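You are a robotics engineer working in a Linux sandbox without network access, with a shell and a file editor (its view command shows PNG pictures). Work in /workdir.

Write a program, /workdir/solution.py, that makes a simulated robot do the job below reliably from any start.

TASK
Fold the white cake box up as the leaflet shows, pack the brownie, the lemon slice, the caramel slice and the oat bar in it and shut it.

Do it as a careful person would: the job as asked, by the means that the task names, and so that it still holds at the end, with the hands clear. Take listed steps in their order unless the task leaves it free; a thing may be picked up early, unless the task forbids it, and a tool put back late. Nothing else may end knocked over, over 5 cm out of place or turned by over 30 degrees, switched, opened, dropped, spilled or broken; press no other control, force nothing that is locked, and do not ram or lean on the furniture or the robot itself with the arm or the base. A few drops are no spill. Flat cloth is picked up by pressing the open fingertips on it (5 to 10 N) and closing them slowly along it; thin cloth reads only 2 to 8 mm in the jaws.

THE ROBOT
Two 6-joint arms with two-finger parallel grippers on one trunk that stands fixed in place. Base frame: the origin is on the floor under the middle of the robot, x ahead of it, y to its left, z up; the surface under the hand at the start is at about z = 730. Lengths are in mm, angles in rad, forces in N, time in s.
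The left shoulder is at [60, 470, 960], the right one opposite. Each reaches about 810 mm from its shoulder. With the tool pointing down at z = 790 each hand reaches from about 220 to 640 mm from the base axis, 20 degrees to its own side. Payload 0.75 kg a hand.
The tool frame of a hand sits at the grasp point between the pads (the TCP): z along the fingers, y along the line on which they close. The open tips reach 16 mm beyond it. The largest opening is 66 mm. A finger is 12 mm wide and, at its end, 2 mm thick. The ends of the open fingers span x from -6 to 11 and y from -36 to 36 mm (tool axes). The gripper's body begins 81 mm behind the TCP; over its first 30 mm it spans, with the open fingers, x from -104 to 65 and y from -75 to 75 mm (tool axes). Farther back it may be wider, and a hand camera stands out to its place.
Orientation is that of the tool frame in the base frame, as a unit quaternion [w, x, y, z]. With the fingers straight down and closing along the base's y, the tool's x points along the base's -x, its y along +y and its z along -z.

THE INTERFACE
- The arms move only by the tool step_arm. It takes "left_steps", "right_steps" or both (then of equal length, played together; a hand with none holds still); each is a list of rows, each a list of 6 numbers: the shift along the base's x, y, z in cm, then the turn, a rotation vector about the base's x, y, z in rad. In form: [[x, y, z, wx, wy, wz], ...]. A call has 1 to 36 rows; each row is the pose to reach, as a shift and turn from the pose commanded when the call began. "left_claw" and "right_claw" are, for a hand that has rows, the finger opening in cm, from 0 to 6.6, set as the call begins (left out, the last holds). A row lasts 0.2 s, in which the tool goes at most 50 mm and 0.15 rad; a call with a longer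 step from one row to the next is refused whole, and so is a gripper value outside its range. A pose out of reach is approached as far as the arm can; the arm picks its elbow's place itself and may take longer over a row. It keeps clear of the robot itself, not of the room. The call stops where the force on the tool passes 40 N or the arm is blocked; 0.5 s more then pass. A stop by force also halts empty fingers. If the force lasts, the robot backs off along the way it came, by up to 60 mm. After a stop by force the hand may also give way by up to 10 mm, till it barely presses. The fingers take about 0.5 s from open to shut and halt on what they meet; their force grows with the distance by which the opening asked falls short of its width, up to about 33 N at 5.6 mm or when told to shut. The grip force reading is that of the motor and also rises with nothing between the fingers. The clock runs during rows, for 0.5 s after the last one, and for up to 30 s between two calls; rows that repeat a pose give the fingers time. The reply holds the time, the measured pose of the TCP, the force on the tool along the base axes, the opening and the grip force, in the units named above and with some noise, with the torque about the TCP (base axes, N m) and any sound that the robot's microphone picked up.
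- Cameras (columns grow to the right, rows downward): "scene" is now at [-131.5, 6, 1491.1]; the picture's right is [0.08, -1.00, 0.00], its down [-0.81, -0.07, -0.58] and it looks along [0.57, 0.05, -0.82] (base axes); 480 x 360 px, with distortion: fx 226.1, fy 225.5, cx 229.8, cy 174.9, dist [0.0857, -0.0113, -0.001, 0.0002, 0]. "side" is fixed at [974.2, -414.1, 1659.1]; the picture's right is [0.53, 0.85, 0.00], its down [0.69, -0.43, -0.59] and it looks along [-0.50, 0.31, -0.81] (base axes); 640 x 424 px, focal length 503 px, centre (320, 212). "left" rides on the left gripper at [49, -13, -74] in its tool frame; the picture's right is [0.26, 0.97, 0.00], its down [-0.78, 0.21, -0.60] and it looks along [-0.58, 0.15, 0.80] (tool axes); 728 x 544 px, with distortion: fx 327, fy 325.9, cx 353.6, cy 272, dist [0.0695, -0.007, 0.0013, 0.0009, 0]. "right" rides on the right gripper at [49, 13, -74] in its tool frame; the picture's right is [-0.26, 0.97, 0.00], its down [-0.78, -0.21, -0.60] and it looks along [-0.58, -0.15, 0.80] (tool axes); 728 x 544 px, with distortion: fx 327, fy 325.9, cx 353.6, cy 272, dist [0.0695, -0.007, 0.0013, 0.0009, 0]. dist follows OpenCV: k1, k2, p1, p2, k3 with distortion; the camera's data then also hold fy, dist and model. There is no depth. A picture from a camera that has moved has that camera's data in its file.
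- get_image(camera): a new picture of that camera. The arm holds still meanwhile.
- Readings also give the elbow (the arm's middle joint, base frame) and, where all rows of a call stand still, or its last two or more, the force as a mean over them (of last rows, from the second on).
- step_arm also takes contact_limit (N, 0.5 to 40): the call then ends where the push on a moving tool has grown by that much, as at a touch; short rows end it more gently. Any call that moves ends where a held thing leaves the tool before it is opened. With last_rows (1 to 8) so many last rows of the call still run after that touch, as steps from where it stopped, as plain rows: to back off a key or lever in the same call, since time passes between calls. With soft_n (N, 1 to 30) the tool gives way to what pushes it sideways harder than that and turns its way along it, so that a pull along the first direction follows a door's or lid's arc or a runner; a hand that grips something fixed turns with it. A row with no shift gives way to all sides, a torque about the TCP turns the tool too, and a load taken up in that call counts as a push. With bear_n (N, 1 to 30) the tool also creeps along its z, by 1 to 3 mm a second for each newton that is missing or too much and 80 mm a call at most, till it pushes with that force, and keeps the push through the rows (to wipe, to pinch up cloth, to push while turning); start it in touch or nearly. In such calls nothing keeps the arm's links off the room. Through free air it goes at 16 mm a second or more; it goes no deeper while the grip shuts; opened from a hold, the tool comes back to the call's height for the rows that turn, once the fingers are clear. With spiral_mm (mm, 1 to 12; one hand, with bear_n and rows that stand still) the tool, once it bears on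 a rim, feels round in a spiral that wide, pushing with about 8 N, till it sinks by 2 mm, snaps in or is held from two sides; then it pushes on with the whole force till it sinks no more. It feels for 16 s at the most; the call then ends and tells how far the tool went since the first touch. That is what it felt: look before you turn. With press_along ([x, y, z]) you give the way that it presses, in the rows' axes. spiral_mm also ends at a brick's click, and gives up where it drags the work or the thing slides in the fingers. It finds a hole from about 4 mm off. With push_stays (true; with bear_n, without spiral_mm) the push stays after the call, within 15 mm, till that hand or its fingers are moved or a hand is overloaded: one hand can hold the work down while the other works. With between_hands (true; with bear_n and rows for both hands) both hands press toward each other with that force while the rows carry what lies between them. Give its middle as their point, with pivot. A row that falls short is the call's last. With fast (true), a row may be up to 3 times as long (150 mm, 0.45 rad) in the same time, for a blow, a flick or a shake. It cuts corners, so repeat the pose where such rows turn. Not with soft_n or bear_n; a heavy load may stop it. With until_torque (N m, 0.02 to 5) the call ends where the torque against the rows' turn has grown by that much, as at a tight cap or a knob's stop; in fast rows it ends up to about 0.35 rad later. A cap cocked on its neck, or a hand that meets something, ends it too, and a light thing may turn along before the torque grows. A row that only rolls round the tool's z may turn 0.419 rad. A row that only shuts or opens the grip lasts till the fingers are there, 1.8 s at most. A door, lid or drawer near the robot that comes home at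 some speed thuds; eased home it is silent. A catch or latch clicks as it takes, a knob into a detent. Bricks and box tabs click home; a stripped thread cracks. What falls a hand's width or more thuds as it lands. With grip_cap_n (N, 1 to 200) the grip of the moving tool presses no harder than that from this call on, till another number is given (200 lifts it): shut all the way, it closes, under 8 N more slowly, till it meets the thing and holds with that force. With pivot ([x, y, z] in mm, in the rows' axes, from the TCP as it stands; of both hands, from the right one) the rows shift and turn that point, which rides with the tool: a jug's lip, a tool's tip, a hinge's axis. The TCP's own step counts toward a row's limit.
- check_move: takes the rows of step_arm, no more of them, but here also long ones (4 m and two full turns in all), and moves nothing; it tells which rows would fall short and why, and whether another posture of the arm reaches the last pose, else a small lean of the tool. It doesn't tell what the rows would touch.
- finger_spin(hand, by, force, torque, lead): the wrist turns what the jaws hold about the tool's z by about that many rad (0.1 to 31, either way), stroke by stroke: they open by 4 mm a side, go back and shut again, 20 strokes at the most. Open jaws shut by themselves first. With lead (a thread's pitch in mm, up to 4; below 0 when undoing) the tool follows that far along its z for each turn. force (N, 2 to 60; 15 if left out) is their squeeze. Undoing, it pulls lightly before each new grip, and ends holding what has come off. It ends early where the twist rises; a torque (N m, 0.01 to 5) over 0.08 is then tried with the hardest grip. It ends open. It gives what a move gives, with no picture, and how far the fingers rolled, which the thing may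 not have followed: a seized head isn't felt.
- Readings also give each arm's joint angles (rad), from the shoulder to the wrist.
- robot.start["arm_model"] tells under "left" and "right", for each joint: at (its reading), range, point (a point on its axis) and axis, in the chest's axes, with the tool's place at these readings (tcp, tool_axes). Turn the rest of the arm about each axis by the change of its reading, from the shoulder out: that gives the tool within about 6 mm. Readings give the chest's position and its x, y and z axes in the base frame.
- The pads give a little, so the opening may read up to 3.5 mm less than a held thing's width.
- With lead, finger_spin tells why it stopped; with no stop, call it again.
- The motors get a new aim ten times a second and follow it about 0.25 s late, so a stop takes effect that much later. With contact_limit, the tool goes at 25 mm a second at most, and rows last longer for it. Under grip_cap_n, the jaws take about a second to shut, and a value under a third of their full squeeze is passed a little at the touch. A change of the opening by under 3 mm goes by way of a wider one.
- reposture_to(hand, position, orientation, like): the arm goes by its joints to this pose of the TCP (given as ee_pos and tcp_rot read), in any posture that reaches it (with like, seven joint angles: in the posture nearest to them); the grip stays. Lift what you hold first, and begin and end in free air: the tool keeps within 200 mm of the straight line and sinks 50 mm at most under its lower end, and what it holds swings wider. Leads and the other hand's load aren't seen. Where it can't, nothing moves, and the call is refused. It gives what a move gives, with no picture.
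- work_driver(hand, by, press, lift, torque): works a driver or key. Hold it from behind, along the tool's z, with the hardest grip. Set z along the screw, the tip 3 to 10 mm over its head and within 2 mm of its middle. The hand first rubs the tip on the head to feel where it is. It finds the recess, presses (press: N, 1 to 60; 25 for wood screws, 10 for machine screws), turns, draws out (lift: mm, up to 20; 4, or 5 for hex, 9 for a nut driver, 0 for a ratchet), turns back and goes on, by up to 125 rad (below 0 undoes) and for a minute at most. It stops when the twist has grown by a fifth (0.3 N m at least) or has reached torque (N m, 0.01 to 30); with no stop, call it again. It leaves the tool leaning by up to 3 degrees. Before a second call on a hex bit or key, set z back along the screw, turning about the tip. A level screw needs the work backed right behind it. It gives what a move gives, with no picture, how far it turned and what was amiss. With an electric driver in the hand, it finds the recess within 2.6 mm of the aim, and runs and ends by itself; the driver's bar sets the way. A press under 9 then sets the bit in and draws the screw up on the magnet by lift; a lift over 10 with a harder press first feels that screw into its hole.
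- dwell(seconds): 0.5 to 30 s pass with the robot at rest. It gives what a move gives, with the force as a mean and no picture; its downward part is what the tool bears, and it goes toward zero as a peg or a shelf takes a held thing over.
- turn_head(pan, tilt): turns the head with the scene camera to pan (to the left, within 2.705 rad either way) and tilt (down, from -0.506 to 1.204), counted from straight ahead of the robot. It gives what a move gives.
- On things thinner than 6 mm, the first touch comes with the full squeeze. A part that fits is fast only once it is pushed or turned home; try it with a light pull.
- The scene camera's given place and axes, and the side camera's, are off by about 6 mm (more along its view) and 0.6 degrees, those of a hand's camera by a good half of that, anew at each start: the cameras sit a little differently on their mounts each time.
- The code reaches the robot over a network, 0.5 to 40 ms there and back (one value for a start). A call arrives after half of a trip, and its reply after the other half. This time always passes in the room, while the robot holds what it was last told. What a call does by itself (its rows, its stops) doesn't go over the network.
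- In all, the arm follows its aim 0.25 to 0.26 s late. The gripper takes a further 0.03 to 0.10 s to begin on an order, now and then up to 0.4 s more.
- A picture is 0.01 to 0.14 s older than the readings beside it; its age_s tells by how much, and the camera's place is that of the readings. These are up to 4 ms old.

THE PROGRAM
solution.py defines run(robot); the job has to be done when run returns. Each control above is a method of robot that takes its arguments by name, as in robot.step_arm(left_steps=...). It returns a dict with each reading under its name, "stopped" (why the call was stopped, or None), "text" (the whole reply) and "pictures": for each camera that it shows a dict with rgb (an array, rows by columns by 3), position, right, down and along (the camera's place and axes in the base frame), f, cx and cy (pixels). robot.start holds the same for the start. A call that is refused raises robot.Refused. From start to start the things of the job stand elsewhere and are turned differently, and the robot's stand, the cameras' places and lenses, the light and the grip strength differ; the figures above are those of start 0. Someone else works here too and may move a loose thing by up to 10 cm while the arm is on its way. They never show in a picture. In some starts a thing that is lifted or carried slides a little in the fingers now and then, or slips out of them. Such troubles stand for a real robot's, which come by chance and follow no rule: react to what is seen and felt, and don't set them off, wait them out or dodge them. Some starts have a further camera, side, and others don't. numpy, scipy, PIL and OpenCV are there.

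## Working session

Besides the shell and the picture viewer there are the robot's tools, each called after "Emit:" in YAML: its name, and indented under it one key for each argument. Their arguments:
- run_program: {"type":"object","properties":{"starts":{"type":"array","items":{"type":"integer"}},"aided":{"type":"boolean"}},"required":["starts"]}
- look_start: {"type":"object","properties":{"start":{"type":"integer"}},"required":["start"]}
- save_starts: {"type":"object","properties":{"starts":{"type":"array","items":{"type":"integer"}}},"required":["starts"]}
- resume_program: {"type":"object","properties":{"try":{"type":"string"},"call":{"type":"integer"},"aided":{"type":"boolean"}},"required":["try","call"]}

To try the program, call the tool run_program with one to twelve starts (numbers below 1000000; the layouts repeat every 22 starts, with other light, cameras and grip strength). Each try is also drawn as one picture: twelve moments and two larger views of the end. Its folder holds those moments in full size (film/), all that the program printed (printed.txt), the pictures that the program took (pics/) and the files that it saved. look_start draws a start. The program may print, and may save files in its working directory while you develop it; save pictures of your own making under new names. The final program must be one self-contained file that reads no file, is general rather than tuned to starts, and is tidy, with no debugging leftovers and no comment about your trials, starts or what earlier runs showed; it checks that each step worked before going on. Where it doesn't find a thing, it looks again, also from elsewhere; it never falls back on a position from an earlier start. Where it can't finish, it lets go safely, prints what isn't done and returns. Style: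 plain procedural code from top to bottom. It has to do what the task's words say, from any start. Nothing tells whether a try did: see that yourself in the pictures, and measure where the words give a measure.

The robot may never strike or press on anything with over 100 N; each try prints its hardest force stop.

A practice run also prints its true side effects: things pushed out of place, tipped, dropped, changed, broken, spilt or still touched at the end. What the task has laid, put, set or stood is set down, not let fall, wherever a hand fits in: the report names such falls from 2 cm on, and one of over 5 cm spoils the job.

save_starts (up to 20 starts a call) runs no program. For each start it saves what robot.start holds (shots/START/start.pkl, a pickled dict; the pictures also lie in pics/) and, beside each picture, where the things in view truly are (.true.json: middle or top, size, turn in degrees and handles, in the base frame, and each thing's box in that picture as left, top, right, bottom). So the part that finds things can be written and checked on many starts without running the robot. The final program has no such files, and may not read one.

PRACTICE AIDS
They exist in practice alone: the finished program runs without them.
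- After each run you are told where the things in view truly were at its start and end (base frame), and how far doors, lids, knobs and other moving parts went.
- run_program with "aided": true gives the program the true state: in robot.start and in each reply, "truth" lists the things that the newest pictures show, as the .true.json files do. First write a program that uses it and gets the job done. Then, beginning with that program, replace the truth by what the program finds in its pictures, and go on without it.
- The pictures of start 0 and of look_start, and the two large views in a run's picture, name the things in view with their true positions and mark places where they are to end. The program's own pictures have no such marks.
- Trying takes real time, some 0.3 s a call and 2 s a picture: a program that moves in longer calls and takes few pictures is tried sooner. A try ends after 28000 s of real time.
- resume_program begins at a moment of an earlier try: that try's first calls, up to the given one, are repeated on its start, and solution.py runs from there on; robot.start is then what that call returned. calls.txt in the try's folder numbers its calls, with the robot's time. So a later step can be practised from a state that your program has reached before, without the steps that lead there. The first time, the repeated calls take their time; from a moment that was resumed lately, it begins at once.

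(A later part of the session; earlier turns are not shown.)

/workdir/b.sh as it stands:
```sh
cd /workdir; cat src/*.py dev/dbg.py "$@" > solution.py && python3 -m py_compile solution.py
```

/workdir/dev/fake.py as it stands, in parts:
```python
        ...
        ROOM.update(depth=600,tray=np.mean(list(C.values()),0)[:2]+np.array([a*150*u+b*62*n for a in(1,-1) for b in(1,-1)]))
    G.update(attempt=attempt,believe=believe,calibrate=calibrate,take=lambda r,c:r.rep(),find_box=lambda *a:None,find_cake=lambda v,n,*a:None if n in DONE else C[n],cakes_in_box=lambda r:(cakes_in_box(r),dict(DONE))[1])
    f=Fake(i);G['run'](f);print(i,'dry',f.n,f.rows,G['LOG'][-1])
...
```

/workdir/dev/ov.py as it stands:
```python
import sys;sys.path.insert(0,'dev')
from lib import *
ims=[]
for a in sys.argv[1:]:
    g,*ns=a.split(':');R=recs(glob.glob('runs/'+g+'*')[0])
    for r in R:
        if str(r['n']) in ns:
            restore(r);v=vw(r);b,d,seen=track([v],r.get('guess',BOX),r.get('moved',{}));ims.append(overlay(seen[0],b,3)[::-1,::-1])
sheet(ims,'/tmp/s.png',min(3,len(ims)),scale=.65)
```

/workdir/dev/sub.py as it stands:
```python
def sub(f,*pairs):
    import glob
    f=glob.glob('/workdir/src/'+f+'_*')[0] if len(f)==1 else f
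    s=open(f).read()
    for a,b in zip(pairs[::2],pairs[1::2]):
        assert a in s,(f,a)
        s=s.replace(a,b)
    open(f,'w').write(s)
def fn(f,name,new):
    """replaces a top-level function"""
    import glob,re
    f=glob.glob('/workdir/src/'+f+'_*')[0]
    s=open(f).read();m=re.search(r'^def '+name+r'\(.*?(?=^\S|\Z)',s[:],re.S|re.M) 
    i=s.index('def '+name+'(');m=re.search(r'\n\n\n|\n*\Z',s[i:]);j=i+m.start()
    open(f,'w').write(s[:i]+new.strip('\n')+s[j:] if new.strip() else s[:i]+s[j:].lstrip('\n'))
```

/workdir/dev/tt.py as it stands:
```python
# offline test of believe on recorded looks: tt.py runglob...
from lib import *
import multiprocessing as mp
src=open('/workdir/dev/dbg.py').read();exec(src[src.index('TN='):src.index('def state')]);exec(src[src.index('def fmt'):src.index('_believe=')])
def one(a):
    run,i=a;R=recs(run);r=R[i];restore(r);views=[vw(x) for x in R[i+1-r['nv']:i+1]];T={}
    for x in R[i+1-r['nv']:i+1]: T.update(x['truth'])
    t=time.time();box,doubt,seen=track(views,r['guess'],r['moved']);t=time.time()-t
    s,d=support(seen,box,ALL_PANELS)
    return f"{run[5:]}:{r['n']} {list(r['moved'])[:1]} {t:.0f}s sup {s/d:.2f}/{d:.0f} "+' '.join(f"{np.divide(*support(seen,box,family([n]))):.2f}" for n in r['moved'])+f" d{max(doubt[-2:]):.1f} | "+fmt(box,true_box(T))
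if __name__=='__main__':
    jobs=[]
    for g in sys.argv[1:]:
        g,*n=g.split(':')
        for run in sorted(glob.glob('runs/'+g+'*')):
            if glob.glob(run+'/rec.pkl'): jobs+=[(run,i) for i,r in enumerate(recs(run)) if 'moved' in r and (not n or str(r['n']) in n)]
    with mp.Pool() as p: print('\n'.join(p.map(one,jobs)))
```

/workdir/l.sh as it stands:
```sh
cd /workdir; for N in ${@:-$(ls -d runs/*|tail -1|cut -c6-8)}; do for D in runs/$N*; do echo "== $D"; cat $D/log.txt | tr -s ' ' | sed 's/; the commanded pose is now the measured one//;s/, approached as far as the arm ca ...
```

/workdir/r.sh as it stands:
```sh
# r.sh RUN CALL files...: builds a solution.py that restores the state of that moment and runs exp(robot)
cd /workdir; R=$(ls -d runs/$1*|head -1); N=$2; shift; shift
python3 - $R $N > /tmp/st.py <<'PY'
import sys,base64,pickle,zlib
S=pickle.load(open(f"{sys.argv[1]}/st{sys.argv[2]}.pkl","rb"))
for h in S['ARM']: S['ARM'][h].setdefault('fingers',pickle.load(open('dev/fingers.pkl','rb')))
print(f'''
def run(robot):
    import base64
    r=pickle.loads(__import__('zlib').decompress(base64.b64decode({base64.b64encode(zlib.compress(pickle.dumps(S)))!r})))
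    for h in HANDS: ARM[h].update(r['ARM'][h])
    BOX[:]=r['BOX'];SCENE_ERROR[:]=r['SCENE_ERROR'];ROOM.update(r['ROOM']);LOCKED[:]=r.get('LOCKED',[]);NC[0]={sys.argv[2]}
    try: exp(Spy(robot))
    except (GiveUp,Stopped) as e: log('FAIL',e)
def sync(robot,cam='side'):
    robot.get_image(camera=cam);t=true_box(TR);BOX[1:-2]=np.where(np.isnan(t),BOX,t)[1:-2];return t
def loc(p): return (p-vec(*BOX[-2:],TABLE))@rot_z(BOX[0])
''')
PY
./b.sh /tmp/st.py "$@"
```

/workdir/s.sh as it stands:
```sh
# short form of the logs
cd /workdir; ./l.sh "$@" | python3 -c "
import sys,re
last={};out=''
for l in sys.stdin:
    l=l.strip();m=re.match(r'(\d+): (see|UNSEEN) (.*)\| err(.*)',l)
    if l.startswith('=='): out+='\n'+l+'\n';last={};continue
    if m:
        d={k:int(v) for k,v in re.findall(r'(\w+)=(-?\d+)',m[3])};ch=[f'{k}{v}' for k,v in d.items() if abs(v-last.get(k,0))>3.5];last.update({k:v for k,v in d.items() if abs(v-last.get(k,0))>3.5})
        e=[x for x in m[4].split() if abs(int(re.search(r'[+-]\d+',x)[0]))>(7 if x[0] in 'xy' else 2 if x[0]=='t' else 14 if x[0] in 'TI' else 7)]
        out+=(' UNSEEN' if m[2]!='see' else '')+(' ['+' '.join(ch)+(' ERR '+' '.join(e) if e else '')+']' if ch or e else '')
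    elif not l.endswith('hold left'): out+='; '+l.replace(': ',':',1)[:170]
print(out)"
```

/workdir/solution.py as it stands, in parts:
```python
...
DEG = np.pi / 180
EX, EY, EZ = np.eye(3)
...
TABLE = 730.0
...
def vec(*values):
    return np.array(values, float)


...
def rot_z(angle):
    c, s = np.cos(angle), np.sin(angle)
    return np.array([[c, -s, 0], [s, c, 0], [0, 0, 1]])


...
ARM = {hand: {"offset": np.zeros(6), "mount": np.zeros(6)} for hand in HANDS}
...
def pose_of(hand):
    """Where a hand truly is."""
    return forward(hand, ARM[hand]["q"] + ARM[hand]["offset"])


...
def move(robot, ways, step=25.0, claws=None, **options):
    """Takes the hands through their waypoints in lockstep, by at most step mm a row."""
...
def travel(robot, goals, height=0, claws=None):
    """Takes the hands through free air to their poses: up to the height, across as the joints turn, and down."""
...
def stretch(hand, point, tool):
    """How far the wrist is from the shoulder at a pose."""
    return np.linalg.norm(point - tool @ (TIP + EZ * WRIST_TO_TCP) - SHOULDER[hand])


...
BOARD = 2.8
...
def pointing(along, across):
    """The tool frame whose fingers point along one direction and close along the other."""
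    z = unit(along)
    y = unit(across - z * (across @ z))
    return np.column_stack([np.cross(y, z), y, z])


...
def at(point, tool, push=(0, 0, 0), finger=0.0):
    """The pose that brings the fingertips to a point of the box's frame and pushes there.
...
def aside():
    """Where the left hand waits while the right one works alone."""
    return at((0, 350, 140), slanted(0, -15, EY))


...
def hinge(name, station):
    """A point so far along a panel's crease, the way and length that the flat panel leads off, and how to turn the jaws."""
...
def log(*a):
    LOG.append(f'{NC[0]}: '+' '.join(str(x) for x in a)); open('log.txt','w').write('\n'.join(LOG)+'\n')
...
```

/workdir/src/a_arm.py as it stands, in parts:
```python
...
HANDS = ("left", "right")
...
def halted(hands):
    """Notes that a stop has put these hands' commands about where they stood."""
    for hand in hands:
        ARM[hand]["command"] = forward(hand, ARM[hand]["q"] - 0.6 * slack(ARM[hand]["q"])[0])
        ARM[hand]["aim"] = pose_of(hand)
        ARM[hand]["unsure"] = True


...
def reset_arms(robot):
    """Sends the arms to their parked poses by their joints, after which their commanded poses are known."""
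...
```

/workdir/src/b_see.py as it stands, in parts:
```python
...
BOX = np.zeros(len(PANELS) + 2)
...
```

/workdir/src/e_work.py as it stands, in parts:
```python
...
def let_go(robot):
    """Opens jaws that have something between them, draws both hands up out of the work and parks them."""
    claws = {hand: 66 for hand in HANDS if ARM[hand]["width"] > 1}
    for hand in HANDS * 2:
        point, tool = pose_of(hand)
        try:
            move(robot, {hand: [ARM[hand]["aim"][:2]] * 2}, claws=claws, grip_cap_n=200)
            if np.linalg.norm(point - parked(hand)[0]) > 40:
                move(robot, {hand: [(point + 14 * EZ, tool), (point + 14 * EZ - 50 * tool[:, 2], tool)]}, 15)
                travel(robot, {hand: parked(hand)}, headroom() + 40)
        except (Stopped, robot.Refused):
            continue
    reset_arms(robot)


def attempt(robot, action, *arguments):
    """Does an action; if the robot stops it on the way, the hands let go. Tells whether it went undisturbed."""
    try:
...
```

```bash
cd /workdir && cat dev/tt.py | grep -n track; python3 - <<'E'
import sys;sys.path.insert(0,'dev')
from sub import *
sub('dev/fake.py','find_box=lambda *a:None,','find_box=lambda *a:None,find_tray=lambda *a:None,')
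sub('dev/ov.py',"r.get('guess',BOX)","np.atleast_2d(r.get('guess',BOX))")
sub('e','''            continue
    reset_arms(robot)
''','''            continue
    try:
        reset_arms(robot)
    except robot.Refused:
        halted(HANDS)
''')
E
sed -i "s/r.get('guess',BOX)/np.atleast_2d(r.get('guess',BOX))/; s/r\['guess'\]/np.atleast_2d(r['guess'])/" dev/tt.py
./b.sh; python3 dev/fake.py 0 10 16 17 2>&1 | tail -30 | cut -c1-200
```

```text
8:    t=time.time();box,doubt,seen=track(views,r['guess'],r['moved']);t=time.time()-t
0 dry 367 3178 367: The box is folded, packed and shut.
10 dry 367 3153 734: The box is folded, packed and shut.
16 dry 367 3128 1101: The box is folded, packed and shut.
17 dry 381 3233 1482: The box is folded, packed and shut.
left pitch hold<fold_panel 1.01 16
left low hold<fold_panel 1.78 17
left pitch rise<fold_walls 1.01 16
gap sweep<fold_panel -28.77 16
right roll push_ear<fold_ears 2.88 17
right reach prise<fold_front 574.09 16
right reach look<fold_front 578.73 16
left reach roll_front<lock_front 572.14 16
gap lock_front<fold_front -8.51 16
left reach move_cake<pack 588.13 10
left reach cakes_in_box<pack 590.74 10
left low drag_blank<bring_box -14.34 17
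left reach push_ear<fold_ears 573.59 17
left reach hold<hold_front 581.16 17
```

Emit:
run_program:
  starts: [229,252,258,221,224,225]
  aided: true

```text
start 229: the program ran to its end; ended at 1466 s after 552 calls; force stops 0; side effects: none; picture: runs/124_start229/film.png
truly, at the start (base frame, mm): white cake box middle [414.0, -52.0, 731.0], turned -152.0 degrees; brownie middle [322.0, 229.0, 746.0], turned -72.0 degrees; white cake box inside top [415.0, -53.0, 733.0], turned -152.0 degrees; lemon slice middle [389.0, 255.0, 744.0], turned -77.0 degrees; caramel slice middle [458.0, 275.0, 745.0], turned -79.0 degrees; oat bar middle [529.0, 288.0, 745.0], turned -73.0 degrees; chimney biscuit middle [468.0, 428.0, 766.0], turned -90.0 degrees; white cake box right front ear middle [249.0, -12.0, 731.0], turned to -0.0 degrees (shut 90.0, open 0.0); small steel tray middle [425.0, 261.0, 735.0], turned -75.0 degrees; white cake box front wall middle [361.0, 47.0, 731.0], turned to -0.0 degrees (shut 90.0, open 0.0); white cake box wall top middle [348.0, 73.0, 731.0], turned to -0.0 degrees (shut 90.0, open 0.0); white cake box right side middle [302.0, -111.0, 731.0], turned to 0.0 degrees (shut 90.0, open 0.0); white cake box inner wall middle [334.0, 98.0, 731.0], turned to -0.0 degrees (shut 90.0, open 0.0); forked tree biscuit middle [516.0, 428.0, 776.0], turned -90.0 degrees; fence biscuit middle [468.0, 513.0, 760.0], turned -90.0 degrees; forked tree biscuit middle [564.0, 428.0, 776.0], turned -90.0 degrees
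truly, at the end (base frame, mm): white cake box middle [381.0, -47.0, 731.0], turned 179.0 degrees; brownie middle [331.0, -92.0, 745.0], turned -91.0 degrees; white cake box inside top [381.0, -49.0, 733.0], turned 179.0 degrees; lemon slice middle [383.0, -10.0, 743.0], turned -91.0 degrees; caramel slice middle [386.0, -88.0, 744.0], turned -91.0 degrees; oat bar middle [330.0, -15.0, 744.0], turned -91.0 degrees; chimney biscuit middle [468.0, 428.0, 766.0], turned -90.0 degrees; forked tree biscuit middle [516.0, 428.0, 776.0], turned -90.0 degrees; fence biscuit middle [468.0, 513.0, 760.0], turned -90.0 degrees; snowman biscuit middle [516.0, 513.0, 775.0], turned -90.0 degrees; forked tree biscuit middle [564.0, 428.0, 776.0], turned -90.0 degrees; small steel tray middle [425.0, 261.0, 735.0], turned -75.0 degrees; pointed tree biscuit middle [564.0, 513.0, 781.0], turned -90.0 degrees; fence biscuit middle [468.0, 598.0, 760.0], turned -90.0 degrees; small biscuit holder middle [540.0, 513.0, 739.0], turned -90.0 degrees; gingerbread man middle [516.0, 598.0, 774.0], turned -90.0 degrees
truly, parts that move: white cake box right front ear turns from 90 (shut) to 0 (open) degrees: -0 at the start, -31.2 to 148.4 on the way, 89.6 at the end; white cake box front wall turns from 90 (shut) to 0 (open) degrees: -0 at the start, -0.5 to 90.6 on the way, 89.4 at the end; white cake box wall top turns from 90 (shut) to 0 (open) degrees: -0 at the start, -1.4 to 94 on the way, 92.1 at the end; white cake box right side turns from 90 (shut) to 0 (open) degrees: 0 at the start, 0 to 149 on the way, 89.5 at the end; white cake box inner wall turns from 90 (shut) to 0 (open) degrees: -0 at the start, -0 to 132.3 on the way, 87.1 at the end; white cake box right lid wing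 turns from 90 (shut) to 0 (open) degrees: 0 at the start, 0 to 168.6 on the way, 91.1 at the end; white cake box left front ear turns from 90 (shut) to 0 (open) degrees: -0 at the start, -30.5 to 149.7 on the way, 89.6 at the end; white cake box left side turns from 90 (shut) to 0 (open) degrees: 0 at the start, 0 to 149 on the way, 89.5 at the end

start 252: the program ran to its end; ended at 1262 s after 466 calls; force stops 0; side effects: none; picture: runs/124_start252/film.png
truly, at the start (base frame, mm): white cake box middle [402.0, -186.0, 731.0], turned -163.0 degrees; brownie middle [299.0, 357.0, 746.0], turned -163.0 degrees; white cake box inside top [403.0, -188.0, 733.0], turned -163.0 degrees; lemon slice middle [323.0, 289.0, 744.0], turned -168.0 degrees; caramel slice middle [342.0, 219.0, 745.0], turned -170.0 degrees; oat bar middle [353.0, 148.0, 745.0], turned -164.0 degrees; chimney biscuit middle [468.0, 428.0, 766.0], turned -90.0 degrees; forked tree biscuit middle [516.0, 428.0, 776.0], turned -90.0 degrees; forked tree biscuit middle [564.0, 428.0, 776.0], turned -90.0 degrees; white cake box front wall middle [369.0, -79.0, 731.0], turned to -0.0 degrees (shut 90.0, open 0.0); white cake box wall top middle [360.0, -51.0, 731.0], turned to -0.0 degrees (shut 90.0, open 0.0); white cake box inner wall middle [352.0, -24.0, 731.0], turned to -0.0 degrees (shut 90.0, open 0.0); snowman biscuit middle [516.0, 513.0, 775.0], turned -90.0 degrees; white cake box right front ear middle [247.0, -116.0, 731.0], turned to -0.0 degrees (shut 90.0, open 0.0); fence biscuit middle [468.0, 513.0, 760.0], turned -90.0 degrees; pointed tree biscuit middle [564.0, 513.0, 781.0], turned -90.0 degrees
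truly, at the end (base frame, mm): white cake box middle [389.0, -48.0, 731.0], turned 180.0 degrees; brownie middle [338.0, -96.0, 745.0], turned 90.0 degrees; white cake box inside top [389.0, -50.0, 733.0], turned 180.0 degrees; lemon slice middle [392.0, -10.0, 743.0], turned 90.0 degrees; caramel slice middle [395.0, -88.0, 744.0], turned 90.0 degrees; oat bar middle [339.0, -18.0, 744.0], turned 90.0 degrees; chimney biscuit middle [468.0, 428.0, 766.0], turned -90.0 degrees; forked tree biscuit middle [516.0, 428.0, 776.0], turned -90.0 degrees; fence biscuit middle [468.0, 513.0, 760.0], turned -90.0 degrees; snowman biscuit middle [516.0, 513.0, 775.0], turned -90.0 degrees; forked tree biscuit middle [564.0, 428.0, 776.0], turned -90.0 degrees; pointed tree biscuit middle [564.0, 513.0, 781.0], turned -90.0 degrees; small steel tray middle [329.0, 253.0, 735.0], turned -166.0 degrees; small biscuit holder middle [540.0, 513.0, 739.0], turned -90.0 degrees; fence biscuit middle [468.0, 598.0, 760.0], turned -90.0 degrees; gingerbread man middle [516.0, 598.0, 774.0], turned -90.0 degrees
truly, parts that move: white cake box front wall turns from 90 (shut) to 0 (open) degrees: -0 at the start, -0.2 to 90.6 on the way, 89.4 at the end; white cake box wall top turns from 90 (shut) to 0 (open) degrees: -0 at the start, -0.8 to 94 on the way, 92.1 at the end; white cake box inner wall turns from 90 (shut) to 0 (open) degrees: -0 at the start, -0 to 129.4 on the way, 87.1 at the end; white cake box right front ear turns from 90 (shut) to 0 (open) degrees: -0 at the start, -27.8 to 147.5 on the way, 89.6 at the end; white cake box right lid wing turns from 90 (shut) to 0 (open) degrees: 0 at the start, 0 to 156.4 on the way, 90.5 at the end; white cake box lid turns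 from 90 (shut) to 0 (open) degrees: 0 at the start, -1.9 to 93.8 on the way, 93.8 at the end; white cake box right back ear turns from 90 (shut) to 0 (open) degrees: 0 at the start, -27.8 to 152.3 on the way, 89.5 at the end; white cake box back wall turns from 90 (shut) to 0 (open) degrees: -0 at the start, -0.8 to 90.5 on the way, 88.3 at the end

start 258: the program ran to its end; ended at 1466 s after 570 calls; force stops 0; side effects: none; picture: runs/124_start258/film.png
truly, at the start (base frame, mm): white cake box middle [351.0, -55.0, 731.0], turned 166.0 degrees; brownie middle [683.0, 221.0, 746.0], turned 96.0 degrees; white cake box inside top [351.0, -57.0, 733.0], turned 166.0 degrees; lemon slice middle [611.0, 210.0, 744.0], turned 91.0 degrees; caramel slice middle [540.0, 204.0, 745.0], turned 89.0 degrees; oat bar middle [467.0, 206.0, 745.0], turned 95.0 degrees; white cake box back wall middle [324.0, -164.0, 731.0], turned to -0.0 degrees (shut 90.0, open 0.0); white cake box inner wall middle [393.0, 110.0, 731.0], turned to -0.0 degrees (shut 90.0, open 0.0); white cake box wall top middle [386.0, 82.0, 731.0], turned to -0.0 degrees (shut 90.0, open 0.0); white cake box right front ear middle [256.0, 85.0, 731.0], turned to -0.0 degrees (shut 90.0, open 0.0); white cake box left back ear middle [448.0, -194.0, 731.0], turned to 0.0 degrees (shut 90.0, open 0.0); white cake box left side middle [475.0, -86.0, 731.0], turned to 0.0 degrees (shut 90.0, open 0.0); white cake box right back ear middle [201.0, -132.0, 731.0], turned to 0.0 degrees (shut 90.0, open 0.0); white cake box front wall middle [379.0, 54.0, 731.0], turned to -0.0 degrees (shut 90.0, open 0.0); white cake box right side middle [228.0, -24.0, 731.0], turned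 to 0.0 degrees (shut 90.0, open 0.0); chimney biscuit middle [468.0, 428.0, 766.0], turned -90.0 degrees
truly, at the end (base frame, mm): white cake box middle [383.0, -40.0, 731.0], turned -179.0 degrees; brownie middle [392.0, -96.0, 745.0], turned -3.0 degrees; white cake box inside top [383.0, -42.0, 733.0], turned -179.0 degrees; lemon slice middle [331.0, -6.0, 743.0], turned 91.0 degrees; caramel slice middle [386.0, -5.0, 744.0], turned 91.0 degrees; oat bar middle [332.0, -79.0, 744.0], turned 92.0 degrees; chimney biscuit middle [468.0, 428.0, 766.0], turned -90.0 degrees; forked tree biscuit middle [516.0, 428.0, 776.0], turned -90.0 degrees; fence biscuit middle [468.0, 513.0, 760.0], turned -90.0 degrees; snowman biscuit middle [516.0, 513.0, 775.0], turned -90.0 degrees; forked tree biscuit middle [564.0, 428.0, 776.0], turned -90.0 degrees; pointed tree biscuit middle [564.0, 513.0, 781.0], turned -90.0 degrees; fence biscuit middle [468.0, 598.0, 760.0], turned -90.0 degrees; small biscuit holder middle [540.0, 513.0, 739.0], turned -90.0 degrees; gingerbread man middle [516.0, 598.0, 774.0], turned -90.0 degrees; ridge biscuit middle [612.0, 513.0, 766.0], turned -90.0 degrees
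truly, parts that move: white cake box back wall turns from 90 (shut) to 0 (open) degrees: -0 at the start, -1.3 to 90.5 on the way, 89.2 at the end; white cake box inner wall turns from 90 (shut) to 0 (open) degrees: -0 at the start, -0 to 132.7 on the way, 87.4 at the end; white cake box wall top turns from 90 (shut) to 0 (open) degrees: -0 at the start, -0.8 to 93.9 on the way, 91.8 at the end; white cake box right front ear turns from 90 (shut) to 0 (open) degrees: -0 at the start, -27.8 to 150.6 on the way, 89.6 at the end; white cake box left back ear turns from 90 (shut) to 0 (open) degrees: 0 at the start, -29 to 149.7 on the way, 89.5 at the end; white cake box left side turns from 90 (shut) to 0 (open) degrees: 0 at the start, 0 to 148.5 on the way, 89.5 at the end; white cake box right back ear turns from 90 (shut) to 0 (open) degrees: 0 at the start, -27.8 to 148.4 on the way, 89.5 at the end; white cake box front wall turns from 90 (shut) to 0 (open) degrees: -0 at the start, -0.5 to 90.6 on the way, 89.4 at the end

start 221: the program ran to its end; ended at 1488 s after 550 calls; force stops 1, the hardest at 40 N; side effects: none; picture: runs/124_start221/film.png
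truly, at the start (base frame, mm): white cake box middle [436.0, -12.0, 731.0], turned -164.0 degrees; brownie middle [588.0, 304.0, 746.0], turned 105.0 degrees; white cake box inside top [436.0, -13.0, 733.0], turned -164.0 degrees; lemon slice middle [519.0, 283.0, 744.0], turned 100.0 degrees; caramel slice middle [448.0, 266.0, 745.0], turned 98.0 degrees; oat bar middle [377.0, 258.0, 745.0], turned 104.0 degrees; white cake box right side middle [313.0, -46.0, 731.0], turned to 0.0 degrees (shut 90.0, open 0.0); white cake box right front ear middle [283.0, 63.0, 731.0], turned to -0.0 degrees (shut 90.0, open 0.0); chimney biscuit middle [518.0, 478.0, 766.0], turned -90.0 degrees; forked tree biscuit middle [566.0, 478.0, 776.0], turned -90.0 degrees; white cake box right back ear middle [343.0, -153.0, 731.0], turned to 0.0 degrees (shut 90.0, open 0.0); white cake box front wall middle [406.0, 97.0, 731.0], turned to -0.0 degrees (shut 90.0, open 0.0); white cake box wall top middle [398.0, 124.0, 731.0], turned to -0.0 degrees (shut 90.0, open 0.0); fence biscuit middle [518.0, 563.0, 760.0], turned -90.0 degrees; small steel tray middle [483.0, 278.0, 735.0], turned 102.0 degrees; white cake box inner wall middle [390.0, 152.0, 731.0], turned to -0.0 degrees (shut 90.0, open 0.0)
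truly, at the end (base frame, mm): white cake box middle [382.0, -46.0, 731.0], turned 180.0 degrees; brownie middle [331.0, -3.0, 745.0], turned 90.0 degrees; white cake box inside top [382.0, -48.0, 733.0], turned 180.0 degrees; lemon slice middle [330.0, -86.0, 743.0], turned 90.0 degrees; caramel slice middle [385.0, -88.0, 744.0], turned 89.0 degrees; oat bar middle [385.0, -15.0, 744.0], turned 88.0 degrees; chimney biscuit middle [518.0, 478.0, 766.0], turned -90.0 degrees; forked tree biscuit middle [566.0, 478.0, 776.0], turned -90.0 degrees; small steel tray middle [483.0, 278.0, 735.0], turned 102.0 degrees; fence biscuit middle [518.0, 563.0, 760.0], turned -90.0 degrees; snowman biscuit middle [566.0, 563.0, 775.0], turned -90.0 degrees; forked tree biscuit middle [614.0, 478.0, 776.0], turned -90.0 degrees; white cake box back wall middle [382.0, -133.0, 757.0], turned to 89.7 degrees (shut 90.0, open 0.0); pointed tree biscuit middle [614.0, 563.0, 781.0], turned -90.0 degrees; white cake box left back ear middle [455.0, -130.0, 757.0], turned to 89.6 degrees (shut 90.0, open 0.0); fence biscuit middle [518.0, 648.0, 760.0], turned -90.0 degrees
truly, parts that move: white cake box right side turns from 90 (shut) to 0 (open) degrees: 0 at the start, 0 to 148.6 on the way, 89.4 at the end; white cake box right front ear turns from 90 (shut) to 0 (open) degrees: -0 at the start, -29.4 to 150.6 on the way, 89.6 at the end; white cake box right back ear turns from 90 (shut) to 0 (open) degrees: 0 at the start, -29.8 to 152.4 on the way, 89.6 at the end; white cake box front wall turns from 90 (shut) to 0 (open) degrees: -0 at the start, -0.4 to 90.6 on the way, 89.5 at the end; white cake box wall top turns from 90 (shut) to 0 (open) degrees: -0 at the start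, -0.6 to 83.4 on the way, 82.1 at the end; white cake box inner wall turns from 90 (shut) to 0 (open) degrees: -0 at the start, -0 to 133.1 on the way, 97 at the end; white cake box right lid wing turns from 90 (shut) to 0 (open) degrees: 0 at the start, 0 to 155.9 on the way, 90.8 at the end; white cake box lid flap turns from 90 (shut) to 0 (open) degrees: 0 at the start, 0 to 113.4 on the way, 88.1 at the end

start 224: the program ran to its end; ended at 1374 s after 528 calls; force stops 0; side effects: none; picture: runs/124_start224/film.png
truly, at the start (base frame, mm): white cake box middle [439.0, -146.0, 731.0], turned -169.0 degrees; brownie middle [649.0, 217.0, 746.0], turned 89.0 degrees; white cake box inside top [439.0, -148.0, 733.0], turned -169.0 degrees; lemon slice middle [577.0, 215.0, 744.0], turned 84.0 degrees; caramel slice middle [505.0, 218.0, 745.0], turned 82.0 degrees; oat bar middle [433.0, 231.0, 745.0], turned 88.0 degrees; white cake box right front ear middle [293.0, -59.0, 731.0], turned to -0.0 degrees (shut 90.0, open 0.0); white cake box right side middle [314.0, -169.0, 731.0], turned to 0.0 degrees (shut 90.0, open 0.0); white cake box front wall middle [418.0, -36.0, 731.0], turned to -0.0 degrees (shut 90.0, open 0.0); white cake box wall top middle [413.0, -7.0, 731.0], turned to -0.0 degrees (shut 90.0, open 0.0); fence biscuit middle [518.0, 598.0, 760.0], turned -90.0 degrees; white cake box inner wall middle [408.0, 21.0, 731.0], turned to -0.0 degrees (shut 90.0, open 0.0); gingerbread man middle [566.0, 598.0, 774.0], turned -90.0 degrees; fence biscuit middle [518.0, 513.0, 760.0], turned -90.0 degrees; white cake box right back ear middle [334.0, -279.0, 731.0], turned to 0.0 degrees (shut 90.0, open 0.0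); pointed tree biscuit middle [614.0, 598.0, 781.0], turned -90.0 degrees
truly, at the end (base frame, mm): white cake box middle [376.0, -43.0, 731.0], turned 180.0 degrees; brownie middle [323.0, -1.0, 745.0], turned 91.0 degrees; white cake box inside top [376.0, -45.0, 733.0], turned 180.0 degrees; lemon slice middle [326.0, -85.0, 743.0], turned 90.0 degrees; caramel slice middle [379.0, -6.0, 744.0], turned 90.0 degrees; oat bar middle [379.0, -86.0, 744.0], turned 90.0 degrees; chimney biscuit middle [518.0, 428.0, 766.0], turned -90.0 degrees; forked tree biscuit middle [566.0, 428.0, 776.0], turned -90.0 degrees; fence biscuit middle [518.0, 513.0, 760.0], turned -90.0 degrees; snowman biscuit middle [566.0, 513.0, 775.0], turned -90.0 degrees; forked tree biscuit middle [614.0, 428.0, 776.0], turned -90.0 degrees; fence biscuit middle [518.0, 598.0, 760.0], turned -90.0 degrees; pointed tree biscuit middle [614.0, 513.0, 781.0], turned -90.0 degrees; gingerbread man middle [566.0, 598.0, 774.0], turned -90.0 degrees; small biscuit holder middle [590.0, 513.0, 739.0], turned -90.0 degrees; small steel tray middle [541.0, 221.0, 735.0], turned 86.0 degrees
truly, parts that move: white cake box right front ear turns from 90 (shut) to 0 (open) degrees: -0 at the start, -30.9 to 149.1 on the way, 89.6 at the end; white cake box right side turns from 90 (shut) to 0 (open) degrees: 0 at the start, 0 to 148.9 on the way, 89.5 at the end; white cake box front wall turns from 90 (shut) to 0 (open) degrees: -0 at the start, -0.3 to 90.6 on the way, 89.4 at the end; white cake box wall top turns from 90 (shut) to 0 (open) degrees: -0 at the start, -0.7 to 94.5 on the way, 92.1 at the end; white cake box inner wall turns from 90 (shut) to 0 (open) degrees: -0 at the start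, -0 to 133.9 on the way, 87.1 at the end; white cake box right back ear turns from 90 (shut) to 0 (open) degrees: 0 at the start, -31.3 to 149 on the way, 89.5 at the end; white cake box right lid wing turns from 90 (shut) to 0 (open) degrees: 0 at the start, 0 to 161.8 on the way, 91.1 at the end; white cake box lid turns from 90 (shut) to 0 (open) degrees: 0 at the start, -1.9 to 93.2 on the way, 93.2 at the end

start 225: the program ran to its end; ended at 1277 s after 458 calls; force stops 0; side effects: none; picture: runs/124_start225/film.png
truly, at the start (base frame, mm): white cake box middle [353.0, -62.0, 731.0], turned 163.0 degrees; brownie middle [521.0, 229.0, 746.0], turned 60.0 degrees; white cake box inside top [353.0, -63.0, 733.0], turned 163.0 degrees; lemon slice middle [457.0, 262.0, 744.0], turned 55.0 degrees; caramel slice middle [395.0, 299.0, 745.0], turned 53.0 degrees; oat bar middle [338.0, 344.0, 745.0], turned 59.0 degrees; white cake box right front ear middle [266.0, 84.0, 731.0], turned to -0.0 degrees (shut 90.0, open 0.0); white cake box right side middle [232.0, -23.0, 731.0], turned to 0.0 degrees (shut 90.0, open 0.0); white cake box front wall middle [387.0, 45.0, 731.0], turned to -0.0 degrees (shut 90.0, open 0.0); white cake box wall top middle [396.0, 73.0, 731.0], turned to -0.0 degrees (shut 90.0, open 0.0); white cake box inner wall middle [404.0, 100.0, 731.0], turned to -0.0 degrees (shut 90.0, open 0.0); white cake box right back ear middle [199.0, -130.0, 731.0], turned to 0.0 degrees (shut 90.0, open 0.0); white cake box back wall middle [320.0, -169.0, 731.0], turned to -0.0 degrees (shut 90.0, open 0.0); white cake box left front ear middle [508.0, 8.0, 731.0], turned to -0.0 degrees (shut 90.0, open 0.0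); white cake box left side middle [475.0, -100.0, 731.0], turned to 0.0 degrees (shut 90.0, open 0.0); chimney biscuit middle [418.0, 478.0, 766.0], turned -90.0 degrees
truly, at the end (base frame, mm): white cake box middle [380.0, -46.0, 731.0], turned 180.0 degrees; brownie middle [327.0, -2.0, 745.0], turned -90.0 degrees; white cake box inside top [380.0, -48.0, 733.0], turned 180.0 degrees; lemon slice middle [329.0, -88.0, 743.0], turned -90.0 degrees; caramel slice middle [381.0, -10.0, 744.0], turned -90.0 degrees; oat bar middle [383.0, -85.0, 744.0], turned -90.0 degrees; chimney biscuit middle [418.0, 478.0, 766.0], turned -90.0 degrees; forked tree biscuit middle [466.0, 478.0, 776.0], turned -90.0 degrees; forked tree biscuit middle [514.0, 478.0, 776.0], turned -90.0 degrees; snowman biscuit middle [466.0, 563.0, 775.0], turned -90.0 degrees; fence biscuit middle [418.0, 563.0, 760.0], turned -90.0 degrees; small steel tray middle [428.0, 284.0, 735.0], turned 57.0 degrees; pointed tree biscuit middle [514.0, 563.0, 781.0], turned -90.0 degrees; small biscuit holder middle [490.0, 563.0, 739.0], turned -90.0 degrees; ridge biscuit middle [562.0, 563.0, 766.0], turned -90.0 degrees; gingerbread man middle [466.0, 648.0, 774.0], turned -90.0 degrees
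truly, parts that move: white cake box right front ear turns from 90 (shut) to 0 (open) degrees: -0 at the start, -27.9 to 149.1 on the way, 89.6 at the end; white cake box right side turns from 90 (shut) to 0 (open) degrees: 0 at the start, 0 to 148.2 on the way, 89.5 at the end; white cake box front wall turns from 90 (shut) to 0 (open) degrees: -0 at the start, -0.3 to 90.7 on the way, 89.5 at the end; white cake box wall top turns from 90 (shut) to 0 (open) degrees: -0 at the start, -0.8 to 94.3 on the way, 92.1 at the end; white cake box inner wall turns from 90 (shut) to 0 (open) degrees: -0 at the start, -0 to 134 on the way, 87.1 at the end; white cake box right back ear turns from 90 (shut) to 0 (open) degrees: 0 at the start, -28.2 to 154.9 on the way, 89.5 at the end; white cake box back wall turns from 90 (shut) to 0 (open) degrees: -0 at the start, -0.7 to 90.5 on the way, 89.1 at the end; white cake box left front ear turns from 90 (shut) to 0 (open) degrees: -0 at the start, -41.3 to 148.1 on the way, 89.6 at the end
```

```bash
cd /workdir && ./s.sh
```

```text
== runs/124_start221
; 2:calibrate; 49:fold_walls; 49:drag_blank [th6 Sn19 Ebn4 x390 y-143 ERR Sn+19]; 55:drag_blank [y-149 ERR Sn+17]; 62:drag_blank [th2 Ebn-1 x386 ERR Sn+22] [ ERR Sn+22]; 73:prise far wall [Sf4 ERR Sn+22]; 83:prise far wall [I4 Sf21 ERR Sn+22]; 93:sweep far wall [Sf88 Eff-11 Ebf-13 x378 y-153 ERR Sn+22]; 100:carry_box [x417 y-148 ERR Sn+22] [Sn1]; 111:prise near wall [Sn18]; 121:sweep near wall [Sn88 Efn-13 Ebn-13]; 128:fold_ears; 128:push_ear near right [Ebn88 x426 y-144]; 140:push_ear near left [Efn90]; 152:carry_box [x354 y-150]; 159:push_ear far right [Ebf85]; 171:push_ear far left [Eff88]; 183:fold_front; 184:prise inner [y-158]; 195:prise inner [y-167]; 205:carry_box [y-146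]; 213:prise inner [y-154]; 224:prise inner [th6 y-163]; 235:prise inner [T4 I17 x359 y-169]; 245:carry_box [x354 y-150]; 252:crease_front [F25 I46 Efn86]; 266:lock_front; 283:STOP stopped in row 3 (right hand): the force on the tool passed its limit at 40 N (the readings are from after the stop); the commanded pose is now the me UNSEEN [ ERR F-28 T-31 I-28 x+9 y+19] [F57 T50 I53 x344 y-167 ERR T+15 I-21]; 307:carry_box [F53 I61 x367 y-138]; 314:lock_front; 322:STOP stopped in row 1 (left hand): the held thing left the tool; 334:heard: click, click [th2 F88 T86 I94 Efn90]; 349:fold_lid; 351:carry_box [x407 y-56] [Ebn84]; 362:prise near wing [Wn21]; 372:sweep near wing [Wn93]; 380:prise far wing [Ebf81]; 390:prise far wing; 395:STOP stopped in row 10 (right hand): the held thing left the tool [Wf15]; 413:sweep far wing [Wf101]; 421:prise flap [Fl20]; 431:sweep flap [Fl61]; 437:fold_back; 437:carry_box [x382 y-45]; 444:raise_lid [B25 Ebn88 Ebf85 Wf89]; 457:pack; 463:move_cake brownie; 479:move_cake lemon slice; 495:move_cake caramel slice; 511:move_cake oat bar; 525:shut; 525:lower_lid [B92 L85 Fl71 Sn93 Ebf90 ERR Fl-17]; 550:The box is folded, packed and shut.
== runs/124_start224
; 2:calibrate; 51:fold_walls; 51:drag_blank [th5 x391 y-147]; 57:drag_blank [x387 ERR x+8] [ ERR x+8]; 68:prise far wall; 78:prise far wall; 83:STOP stopped in row 7 (right hand): the held thing left the tool; 101:prise far wall [th1 Sf7 y-152 ERR x+8]; 111:prise far wall [Sf23 x383]; 121:sweep far wall [Sf89 Eff5 x378 ERR Eff+15 x+9]; 128:carry_box [Ebf-10 x416 y-147 ERR x+8] [ ERR x+8]; 139:prise near wall [Sn17 ERR Eff+14]; 149:sweep near wall [Sn88 Efn-14 Ebn-14 ERR Eff+14 x+8]; 156:fold_ears; 156:push_ear near right [Ebn86 x421]; 168:push_ear near left [Efn89 x425]; 180:carry_box [Eff-2 x355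 y-151]; 187:push_ear far right [Eff-8 Ebf86 ERR x+8]; 199:push_ear far left [Eff89 x360 ERR x+8]; 211:fold_front; 212:prise inner [I4 y-157]; 223:prise inner [y-164]; 233:carry_box [x353 y-150]; 241:prise inner [th5 I9 y-159]; 252:prise inner [I17 x357 y-163]; 262:crease_front [F25 I44]; 276:carry_box [x367 y-138]; 283:lock_front; 297:heard: click, click [F88 T86 I94]; 305:fold_lid; 307:carry_box [th0 x407 y-56 ERR x+8] [ ERR x+8]; 318:prise near wing [Wn22]; 328:sweep near wing [Wn97 ERR x+8] [ ERR x+8]; 336:prise far wing; 346:prise far wing [Wf9]; 356:prise far wing [Wf27 ERR x+8]; 366:sweep far wing [Ebf82 Wf101 y-60]; 374:prise flap [Fl19]; 384:sweep flap [Fl61]; 390:fold_back; 390:carry_box [x382 y-44]; 397:raise_lid [B26 Wn91 Ebf86 Wf89]; 410:pack; 416:move_cake brownie; 432:move_cake lemon slice; 448:move_cake caramel slice; 462:cake err brownie [ 11.5 -4.1 -78.6] 100; 464:move_cake oat bar; 473:STOP stopped in row 10 (left hand): the held thing left the tool; 485:MISSED oat bar [419.0, 143.0, 747.0] 10 110; 489:move_cake oat bar; 503:shut; 503:lower_lid [B90 L88 Fl69 Sn92 Ebn90 Ebf90 ERR Fl-18]; 528:The box is folded, packed and shut.
== runs/124_start225
; 2:calibrate; 48:fold_walls; 48:drag_blank [th-6 x381 y-143]; 54:drag_blank [y-149]; 65:prise far wall; 75:prise far wall [B4 Sf20]; 85:sweep far wall [Sf90 Eff-17 Ebf-17 y-153]; 92:carry_box [th0 B0 x415 y-147]; 103:prise near wall [Sn18]; 113:sweep near wall [Sn88 Efn-12 Ebn-12]; 120:fold_ears; 120:push_ear near right [Ebn89 x425]; 132:push_ear near left [Efn90]; 144:carry_box [th4 x354 y-151]; 151:push_ear far right [Ebf86]; 163:push_ear far left [Eff89]; 175:fold_front; 176:prise inner [I6 y-159]; 187:prise inner [T4 I10 x360 y-164]; 197:carry_box [x352 y-152]; 204:crease_front [F26 I42 Efn86]; 218:carry_box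 [x364 y-137]; 225:lock_front; 238:heard: click, click [F88 T86 I94 Efn90]; 248:fold_lid; 250:carry_box [th0 x406 y-55] [Ebn85]; 261:prise near wing [Wn20]; 271:sweep near wing [Wn93 x410]; 279:prise far wing [Wf9 ERR Wf+8]; 289:prise far wing [Wf16]; 299:sweep far wing [th-5 Sf86 Wf89 y-64 ERR Wf+9]; 305:sweep far wing [Wf103 x406]; 313:prise flap [Fl20 Sf90 y-60]; 323:sweep flap [Fl61]; 329:fold_back; 329:carry_box [th0 x381 y-48]; 336:raise_lid [B25 Ebn89 Wn89 Wf90]; 349:pack; 355:move_cake brownie; 372:move_cake lemon slice; 388:move_cake caramel slice; 390:MISSED caramel slice [395.0, 299.0, 745.0] 0 14; 394:move_cake caramel slice; 401:STOP stopped in row 6 (left hand): the held thing left the tool; 419:move_cake oat bar; 433:shut; 433:lower_lid [B91 L87 Fl70 Sn92 Sf94 Ebf90 ERR Fl-17]; 458:The box is folded, packed and shut.
== runs/124_start229
; 2:calibrate; 50:fold_walls; 50:drag_blank UNSEEN [x380 y-150 ERR th-12 x-19] [th12 x400]; 67:drag_blank [th8 x390]; 73:drag_blank [y-146]; 80:drag_blank [th4 x386]; 91:prise far wall [y-150]; 101:prise far wall; 106:STOP stopped in row 5 (right hand): the held thing left the tool [x382]; 124:prise far wall [B4]; 134:prise far wall [y-154]; 144:prise far wall [th0]; 154:prise far wall [x377]; 164:prise far wall [Sf19]; 174:sweep far wall [Sf89 Eff-13 Ebf-11]; 181:carry_box [B0 x418 y-147]; 192:prise near wall [Sn18]; 202:sweep near wall [Sn88 Efn-14 Ebn-14]; 209:fold_ears; 209:push_ear near right [Efn-10 Ebn90 x426]; 221:push_ear near left [Efn88 x430]; 233:carry_box [x354]; 240:push_ear far right [Ebf88 y-152]; 252:push_ear far left [Eff91 x358]; 264:fold_front; 265:prise inner [th4 I4 y-156]; 276:prise inner [I11 x362 y-164]; 286:carry_box [x352 y-148]; 294:prise inner [T4 I16 y-155]; 304:crease_front [F25 I44]; 318:carry_box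 [x366 y-138]; 325:lock_front; 338:heard: click, click [F87 T86 I94 x362]; 348:fold_lid; 350:carry_box [th0 x408 y-53]; 361:prise near wing [Wn17]; 371:sweep near wing [Wn89 x413]; 377:sweep near wing [Wn101] [y-49]; 385:prise far wing; 395:prise far wing [Wf9]; 405:prise far wing [Wf30]; 415:sweep far wing [Wf102] [y-53]; 423:prise flap [Fl19]; 433:sweep flap [L4 Fl61]; 439:fold_back; 439:carry_box [x381 y-45]; 446:raise_lid [B26 L-1 Wn90 Wf89]; 459:pack [Ebn86]; 465:move_cake oat bar; 467:cake err oat bar [-2.8 9.6 0.6] 14; 469:cake err oat bar [-2.8 9.3 0.6] 5; 481:move_cake caramel slice; 497:move_cake lemon slice; 513:move_cake brownie [Fl65]; 527:shut; 527:lower_lid [B91 L86 Fl70 Sn93 Ebn90 ERR Fl-17]; 552:The box is folded, packed and shut.
== runs/124_start252
; 2:calibrate; 48:fold_walls; 48:drag_blank [th6 Ebn-4 x388 y-150]; 54:drag_blank; 65:prise far wall [x382]; 75:prise far wall [th1 Sf10]; 85:prise far wall [Sf25 x378]; 95:sweep far wall [Sf85 Eff-14 x371 ERR Ebf+12 x-8]; 101:sweep far wall [Sf96 Eff-40 Ebf-40]; 108:carry_box [Sf90 x414] [Ebn2]; 119:prise near wall [Sn19]; 129:sweep near wall [Sn87 Efn-12 Ebn-12 x418]; 136:fold_ears; 136:push_ear near right [Ebn89 x422]; 148:push_ear near left [Efn88 x427]; 160:carry_box [x352]; 167:push_ear far right [Ebf87 ERR Eff-20]; 179:push_ear far left [Eff89]; 191:fold_front; 192:prise inner [th5 I7 y-158]; 203:prise inner [T6 Efn84 x356 y-163]; 213:crease_front [F25 I43]; 227:carry_box [x364 y-140]; 234:lock_front; 247:heard: click, click [F88 T86 I94 Efn90 ERR x-8]; 258:fold_lid; 260:carry_box [th0 x406 y-55 ERR x-8] [Wn4]; 271:prise near wing [Wn21]; 281:sweep near wing [Wn93 x410] [L4 Wf4]; 289:prise far wing [L0 Ebf83]; 299:prise far wing; 309:prise far wing [Wf8]; 319:prise far wing [Wf16]; 329:sweep far wing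 [Wf103]; 337:prise flap [Fl19]; 347:sweep flap [Fl62]; 353:fold_back; 353:carry_box [x380 y-49 ERR x-8]; 360:raise_lid [B24 Wf90]; 373:pack [Ebf87]; 379:move_cake oat bar; 395:move_cake caramel slice [Fl66]; 411:move_cake lemon slice [Ebn85]; 427:cake err brownie [-9.4 3.3 3.3] 110; 427:move_cake brownie [y-45]; 441:shut; 441:lower_lid [B92 L85 Fl70 Sn92 Ebn90 ERR L-9 Fl-16]; 466:The box is folded, packed and shut.
== runs/124_start258
; 2:calibrate; 48:fold_walls; 48:drag_blank [th-4 x377 y-145]; 54:drag_blank; 65:prise far wall [y-149]; 75:prise far wall; 85:prise far wall [x371]; 95:prise far wall [th-8]; 105:drag_blank [th-3 I4 x379]; 116:prise far wall; 126:prise far wall [Sf4 x374]; 136:prise far wall [th-7 Sf20]; 146:drag_blank [th-1 x379]; 157:sweep far wall [Sf86 Eff-13 Ebf-12 x371 ERR x-8]; 164:carry_box [x414] [Sf90]; 175:prise near wall [Sn19 ERR y-8]; 185:sweep near wall [Sn87 Efn-12 Ebn-12]; 192:fold_ears; 192:push_ear near right [Ebn86 x418]; 204:push_ear near left [Efn91]; 216:carry_box [th3 x352]; 223:push_ear far right [Eff-9 Ebf86 x348 y-153]; 235:push_ear far left [Eff89]; 247:fold_front; 248:prise inner [y-161]; 259:prise inner [y-170]; 269:carry_box [y-150]; 277:prise inner [x352 y-159]; 288:prise inner [y-170]; 298:carry_box [y-152]; 306:prise inner [y-162]; 317:prise inner [T4 I18 y-168]; 327:carry_box [y-151]; 334:crease_front [F24 I42 Efn87]; 348:lock_front; 361:heard: click, click [F89 T86 I94]; 372:fold_lid; 374:carry_box [x404 y-55]; 385:prise near wing [Wn19]; 395:sweep near wing [Wn95]; 403:prise far wing [th-1]; 413:prise far wing [Wf6]; 423:prise far wing [Wf26 y-60]; 433:sweep far wing [Wf102]; 441:prise flap [Fl19]; 451:sweep flap [Fl62]; 457:fold_back; 457:carry_box [x379 y-46]; 464:raise_lid [B24 Wn90 Wf90]; 477:pack; 483:cake err brownie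 [-1.2 -9.6 0.6] 110; 483:move_cake brownie; 485:cake err brownie [-1.5 -9.6 0.3] 14; 487:cake err brownie [-1.5 -9.9 -0.5] 5; 499:move_cake lemon slice [Sn91]; 515:move_cake caramel slice; 531:move_cake oat bar; 545:shut; 545:lower_lid [B92 L86 Fl71 Ebn90 Ebf90 ERR Fl-16]; 570:The box is folded, packed and shut.
```

```bash
cd /workdir && cp solution.py /tmp/sol124.py && cat > dev/e3.py <<'E'
def lev(robot,name,station):
    def pose(lean, opening, force=0, height=0, inward=0, leverage=1):
        point, tool, push = at(crease + (BOARD + height) * EZ - 2 * out, pointing(out * np.tan(lean * DEG) - EZ, across),
                               -force * EZ - inward * out, -(out @ across) * opening / 2)
        return point, tool, push * vec(1, 1, 1, leverage, leverage, leverage)
    crease, out, length, across = hinge(name, station)
    span = length + 1
    level, wide = -2.6 / span / DEG, span + 9
    force = np.interp(stretch("right", *pose(0, span)[:2]), (270, 420), (17, 22))
    travel(robot, {"right": pose(level, wide, 0, 8)}, 60, {"right": wide})
    move(robot, {"right": [pose(level, wide), pose(level, wide, 10, leverage=0), pose(level, wide, force, leverage=0.4)]}, 3)
    def rd(t):
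        p,R=pose_of('right');o=rot_z(BOX[0])@out;y=R[:,1]*np.sign(R[:,1]@o)*wide/2
        log(name,t,'pin %.2f outer %.2f lean %.2f'%((p-y)[2]-TABLE,(p+y)[2]-TABLE,y[2]/wide*2/DEG),'F',ARM['right']['force'],'T %.2f'%(ARM['right']['torque']@np.cross(o,EZ)))
    rd('now')
    for d in (3,1.5,0,-1.5,-3,-4.5):
        move(robot,{'right':[pose(level+d,wide,force,max(0,-d*DEG*wide),leverage=0)]*2});rd(d)
    move(robot,{'right':[pose(level,wide),pose(level,wide,0,30)]})
def exp(robot):
    lev(robot,'far wall',-70);lev(robot,'flap',0);lev(robot,'far wing',-235)
    travel(robot,{'left':aside()},80);lev(robot,'inner',-15)
E
./r.sh 124_start258 65 dev/e3.py
```

```text
(no output)
```

Emit:
resume_program:
  try: "124_start258"
  call: 65
  aided: true

```text
start 258: the program ran to its end; ended at 233 s after 30 calls; force stops 0; side effects: bake box roll is still touched; picture: runs/125_start258/film.png
truly, at the start (base frame, mm): white cake box middle [351.0, -55.0, 731.0], turned 166.0 degrees; brownie middle [683.0, 221.0, 746.0], turned 96.0 degrees; white cake box inside top [351.0, -57.0, 733.0], turned 166.0 degrees; lemon slice middle [611.0, 210.0, 744.0], turned 91.0 degrees; caramel slice middle [540.0, 204.0, 745.0], turned 89.0 degrees; oat bar middle [467.0, 206.0, 745.0], turned 95.0 degrees; white cake box back wall middle [324.0, -164.0, 731.0], turned to -0.0 degrees (shut 90.0, open 0.0); white cake box inner wall middle [393.0, 110.0, 731.0], turned to -0.0 degrees (shut 90.0, open 0.0); white cake box wall top middle [386.0, 82.0, 731.0], turned to -0.0 degrees (shut 90.0, open 0.0); white cake box right front ear middle [256.0, 85.0, 731.0], turned to -0.0 degrees (shut 90.0, open 0.0); white cake box left back ear middle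 [448.0, -194.0, 731.0], turned to 0.0 degrees (shut 90.0, open 0.0); white cake box left side middle [475.0, -86.0, 731.0], turned to 0.0 degrees (shut 90.0, open 0.0); white cake box right back ear middle [201.0, -132.0, 731.0], turned to 0.0 degrees (shut 90.0, open 0.0); white cake box front wall middle [379.0, 54.0, 731.0], turned to -0.0 degrees (shut 90.0, open 0.0); white cake box right side middle [228.0, -24.0, 731.0], turned to 0.0 degrees (shut 90.0, open 0.0); chimney biscuit middle [468.0, 428.0, 766.0], turned -90.0 degrees
truly, at the end (base frame, mm): white cake box middle [386.0, -144.0, 732.0], turned 179.0 degrees; brownie middle [683.0, 221.0, 746.0], turned 96.0 degrees; white cake box inside top [386.0, -146.0, 733.0], turned 179.0 degrees; lemon slice middle [611.0, 210.0, 744.0], turned 91.0 degrees; caramel slice middle [540.0, 204.0, 745.0], turned 89.0 degrees; oat bar middle [467.0, 206.0, 745.0], turned 95.0 degrees; white cake box inner wall middle [389.0, 25.0, 732.0], turned to -0.0 degrees (shut 90.0, open 0.0); white cake box wall top middle [389.0, -3.0, 731.0], turned to 0.3 degrees (shut 90.0, open 0.0); white cake box front wall middle [388.0, -32.0, 731.0], turned to -0.1 degrees (shut 90.0, open 0.0); white cake box right front ear middle [261.0, -30.0, 732.0], turned to 0.1 degrees (shut 90.0, open 0.0); white cake box left front ear middle [515.0, -34.0, 732.0], turned to 0.1 degrees (shut 90.0, open 0.0); white cake box right side middle [259.0, -142.0, 732.0], turned to 0.1 degrees (shut 90.0, open 0.0); white cake box left side middle [513.0, -147.0, 732.0], turned to 0.1 degrees (shut 90.0, open 0.0); small steel tray middle [575.0, 211.0, 735.0], turned 93.0 degrees; chimney biscuit middle [468.0, 428.0, 766.0], turned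 -90.0 degrees; forked tree biscuit middle [516.0, 428.0, 776.0], turned -90.0 degrees
truly, parts that move: white cake box back wall turns from 90 (shut) to 0 (open) degrees: -0 at the start, -0.1 to 0.1 on the way, -0 at the end; white cake box inner wall turns from 90 (shut) to 0 (open) degrees: -0 at the start, -0 to -0 on the way, -0 at the end; white cake box wall top turns from 90 (shut) to 0 (open) degrees: -0 at the start, -0 to 0.5 on the way, 0.3 at the end; white cake box right front ear turns from 90 (shut) to 0 (open) degrees: -0 at the start, -0 to 0.1 on the way, 0.1 at the end; white cake box left back ear turns from 90 (shut) to 0 (open) degrees: 0 at the start, 0 to 0.1 on the way, 0.1 at the end; white cake box left side turns from 90 (shut) to 0 (open) degrees: 0 at the start, 0 to 0.1 on the way, 0.1 at the end; white cake box right back ear turns from 90 (shut) to 0 (open) degrees: 0 at the start, 0 to 0 on the way, 0 at the end; white cake box front wall turns from 90 (shut) to 0 (open) degrees: -0 at the start, -0.1 to -0 on the way, -0.1 at the end
```

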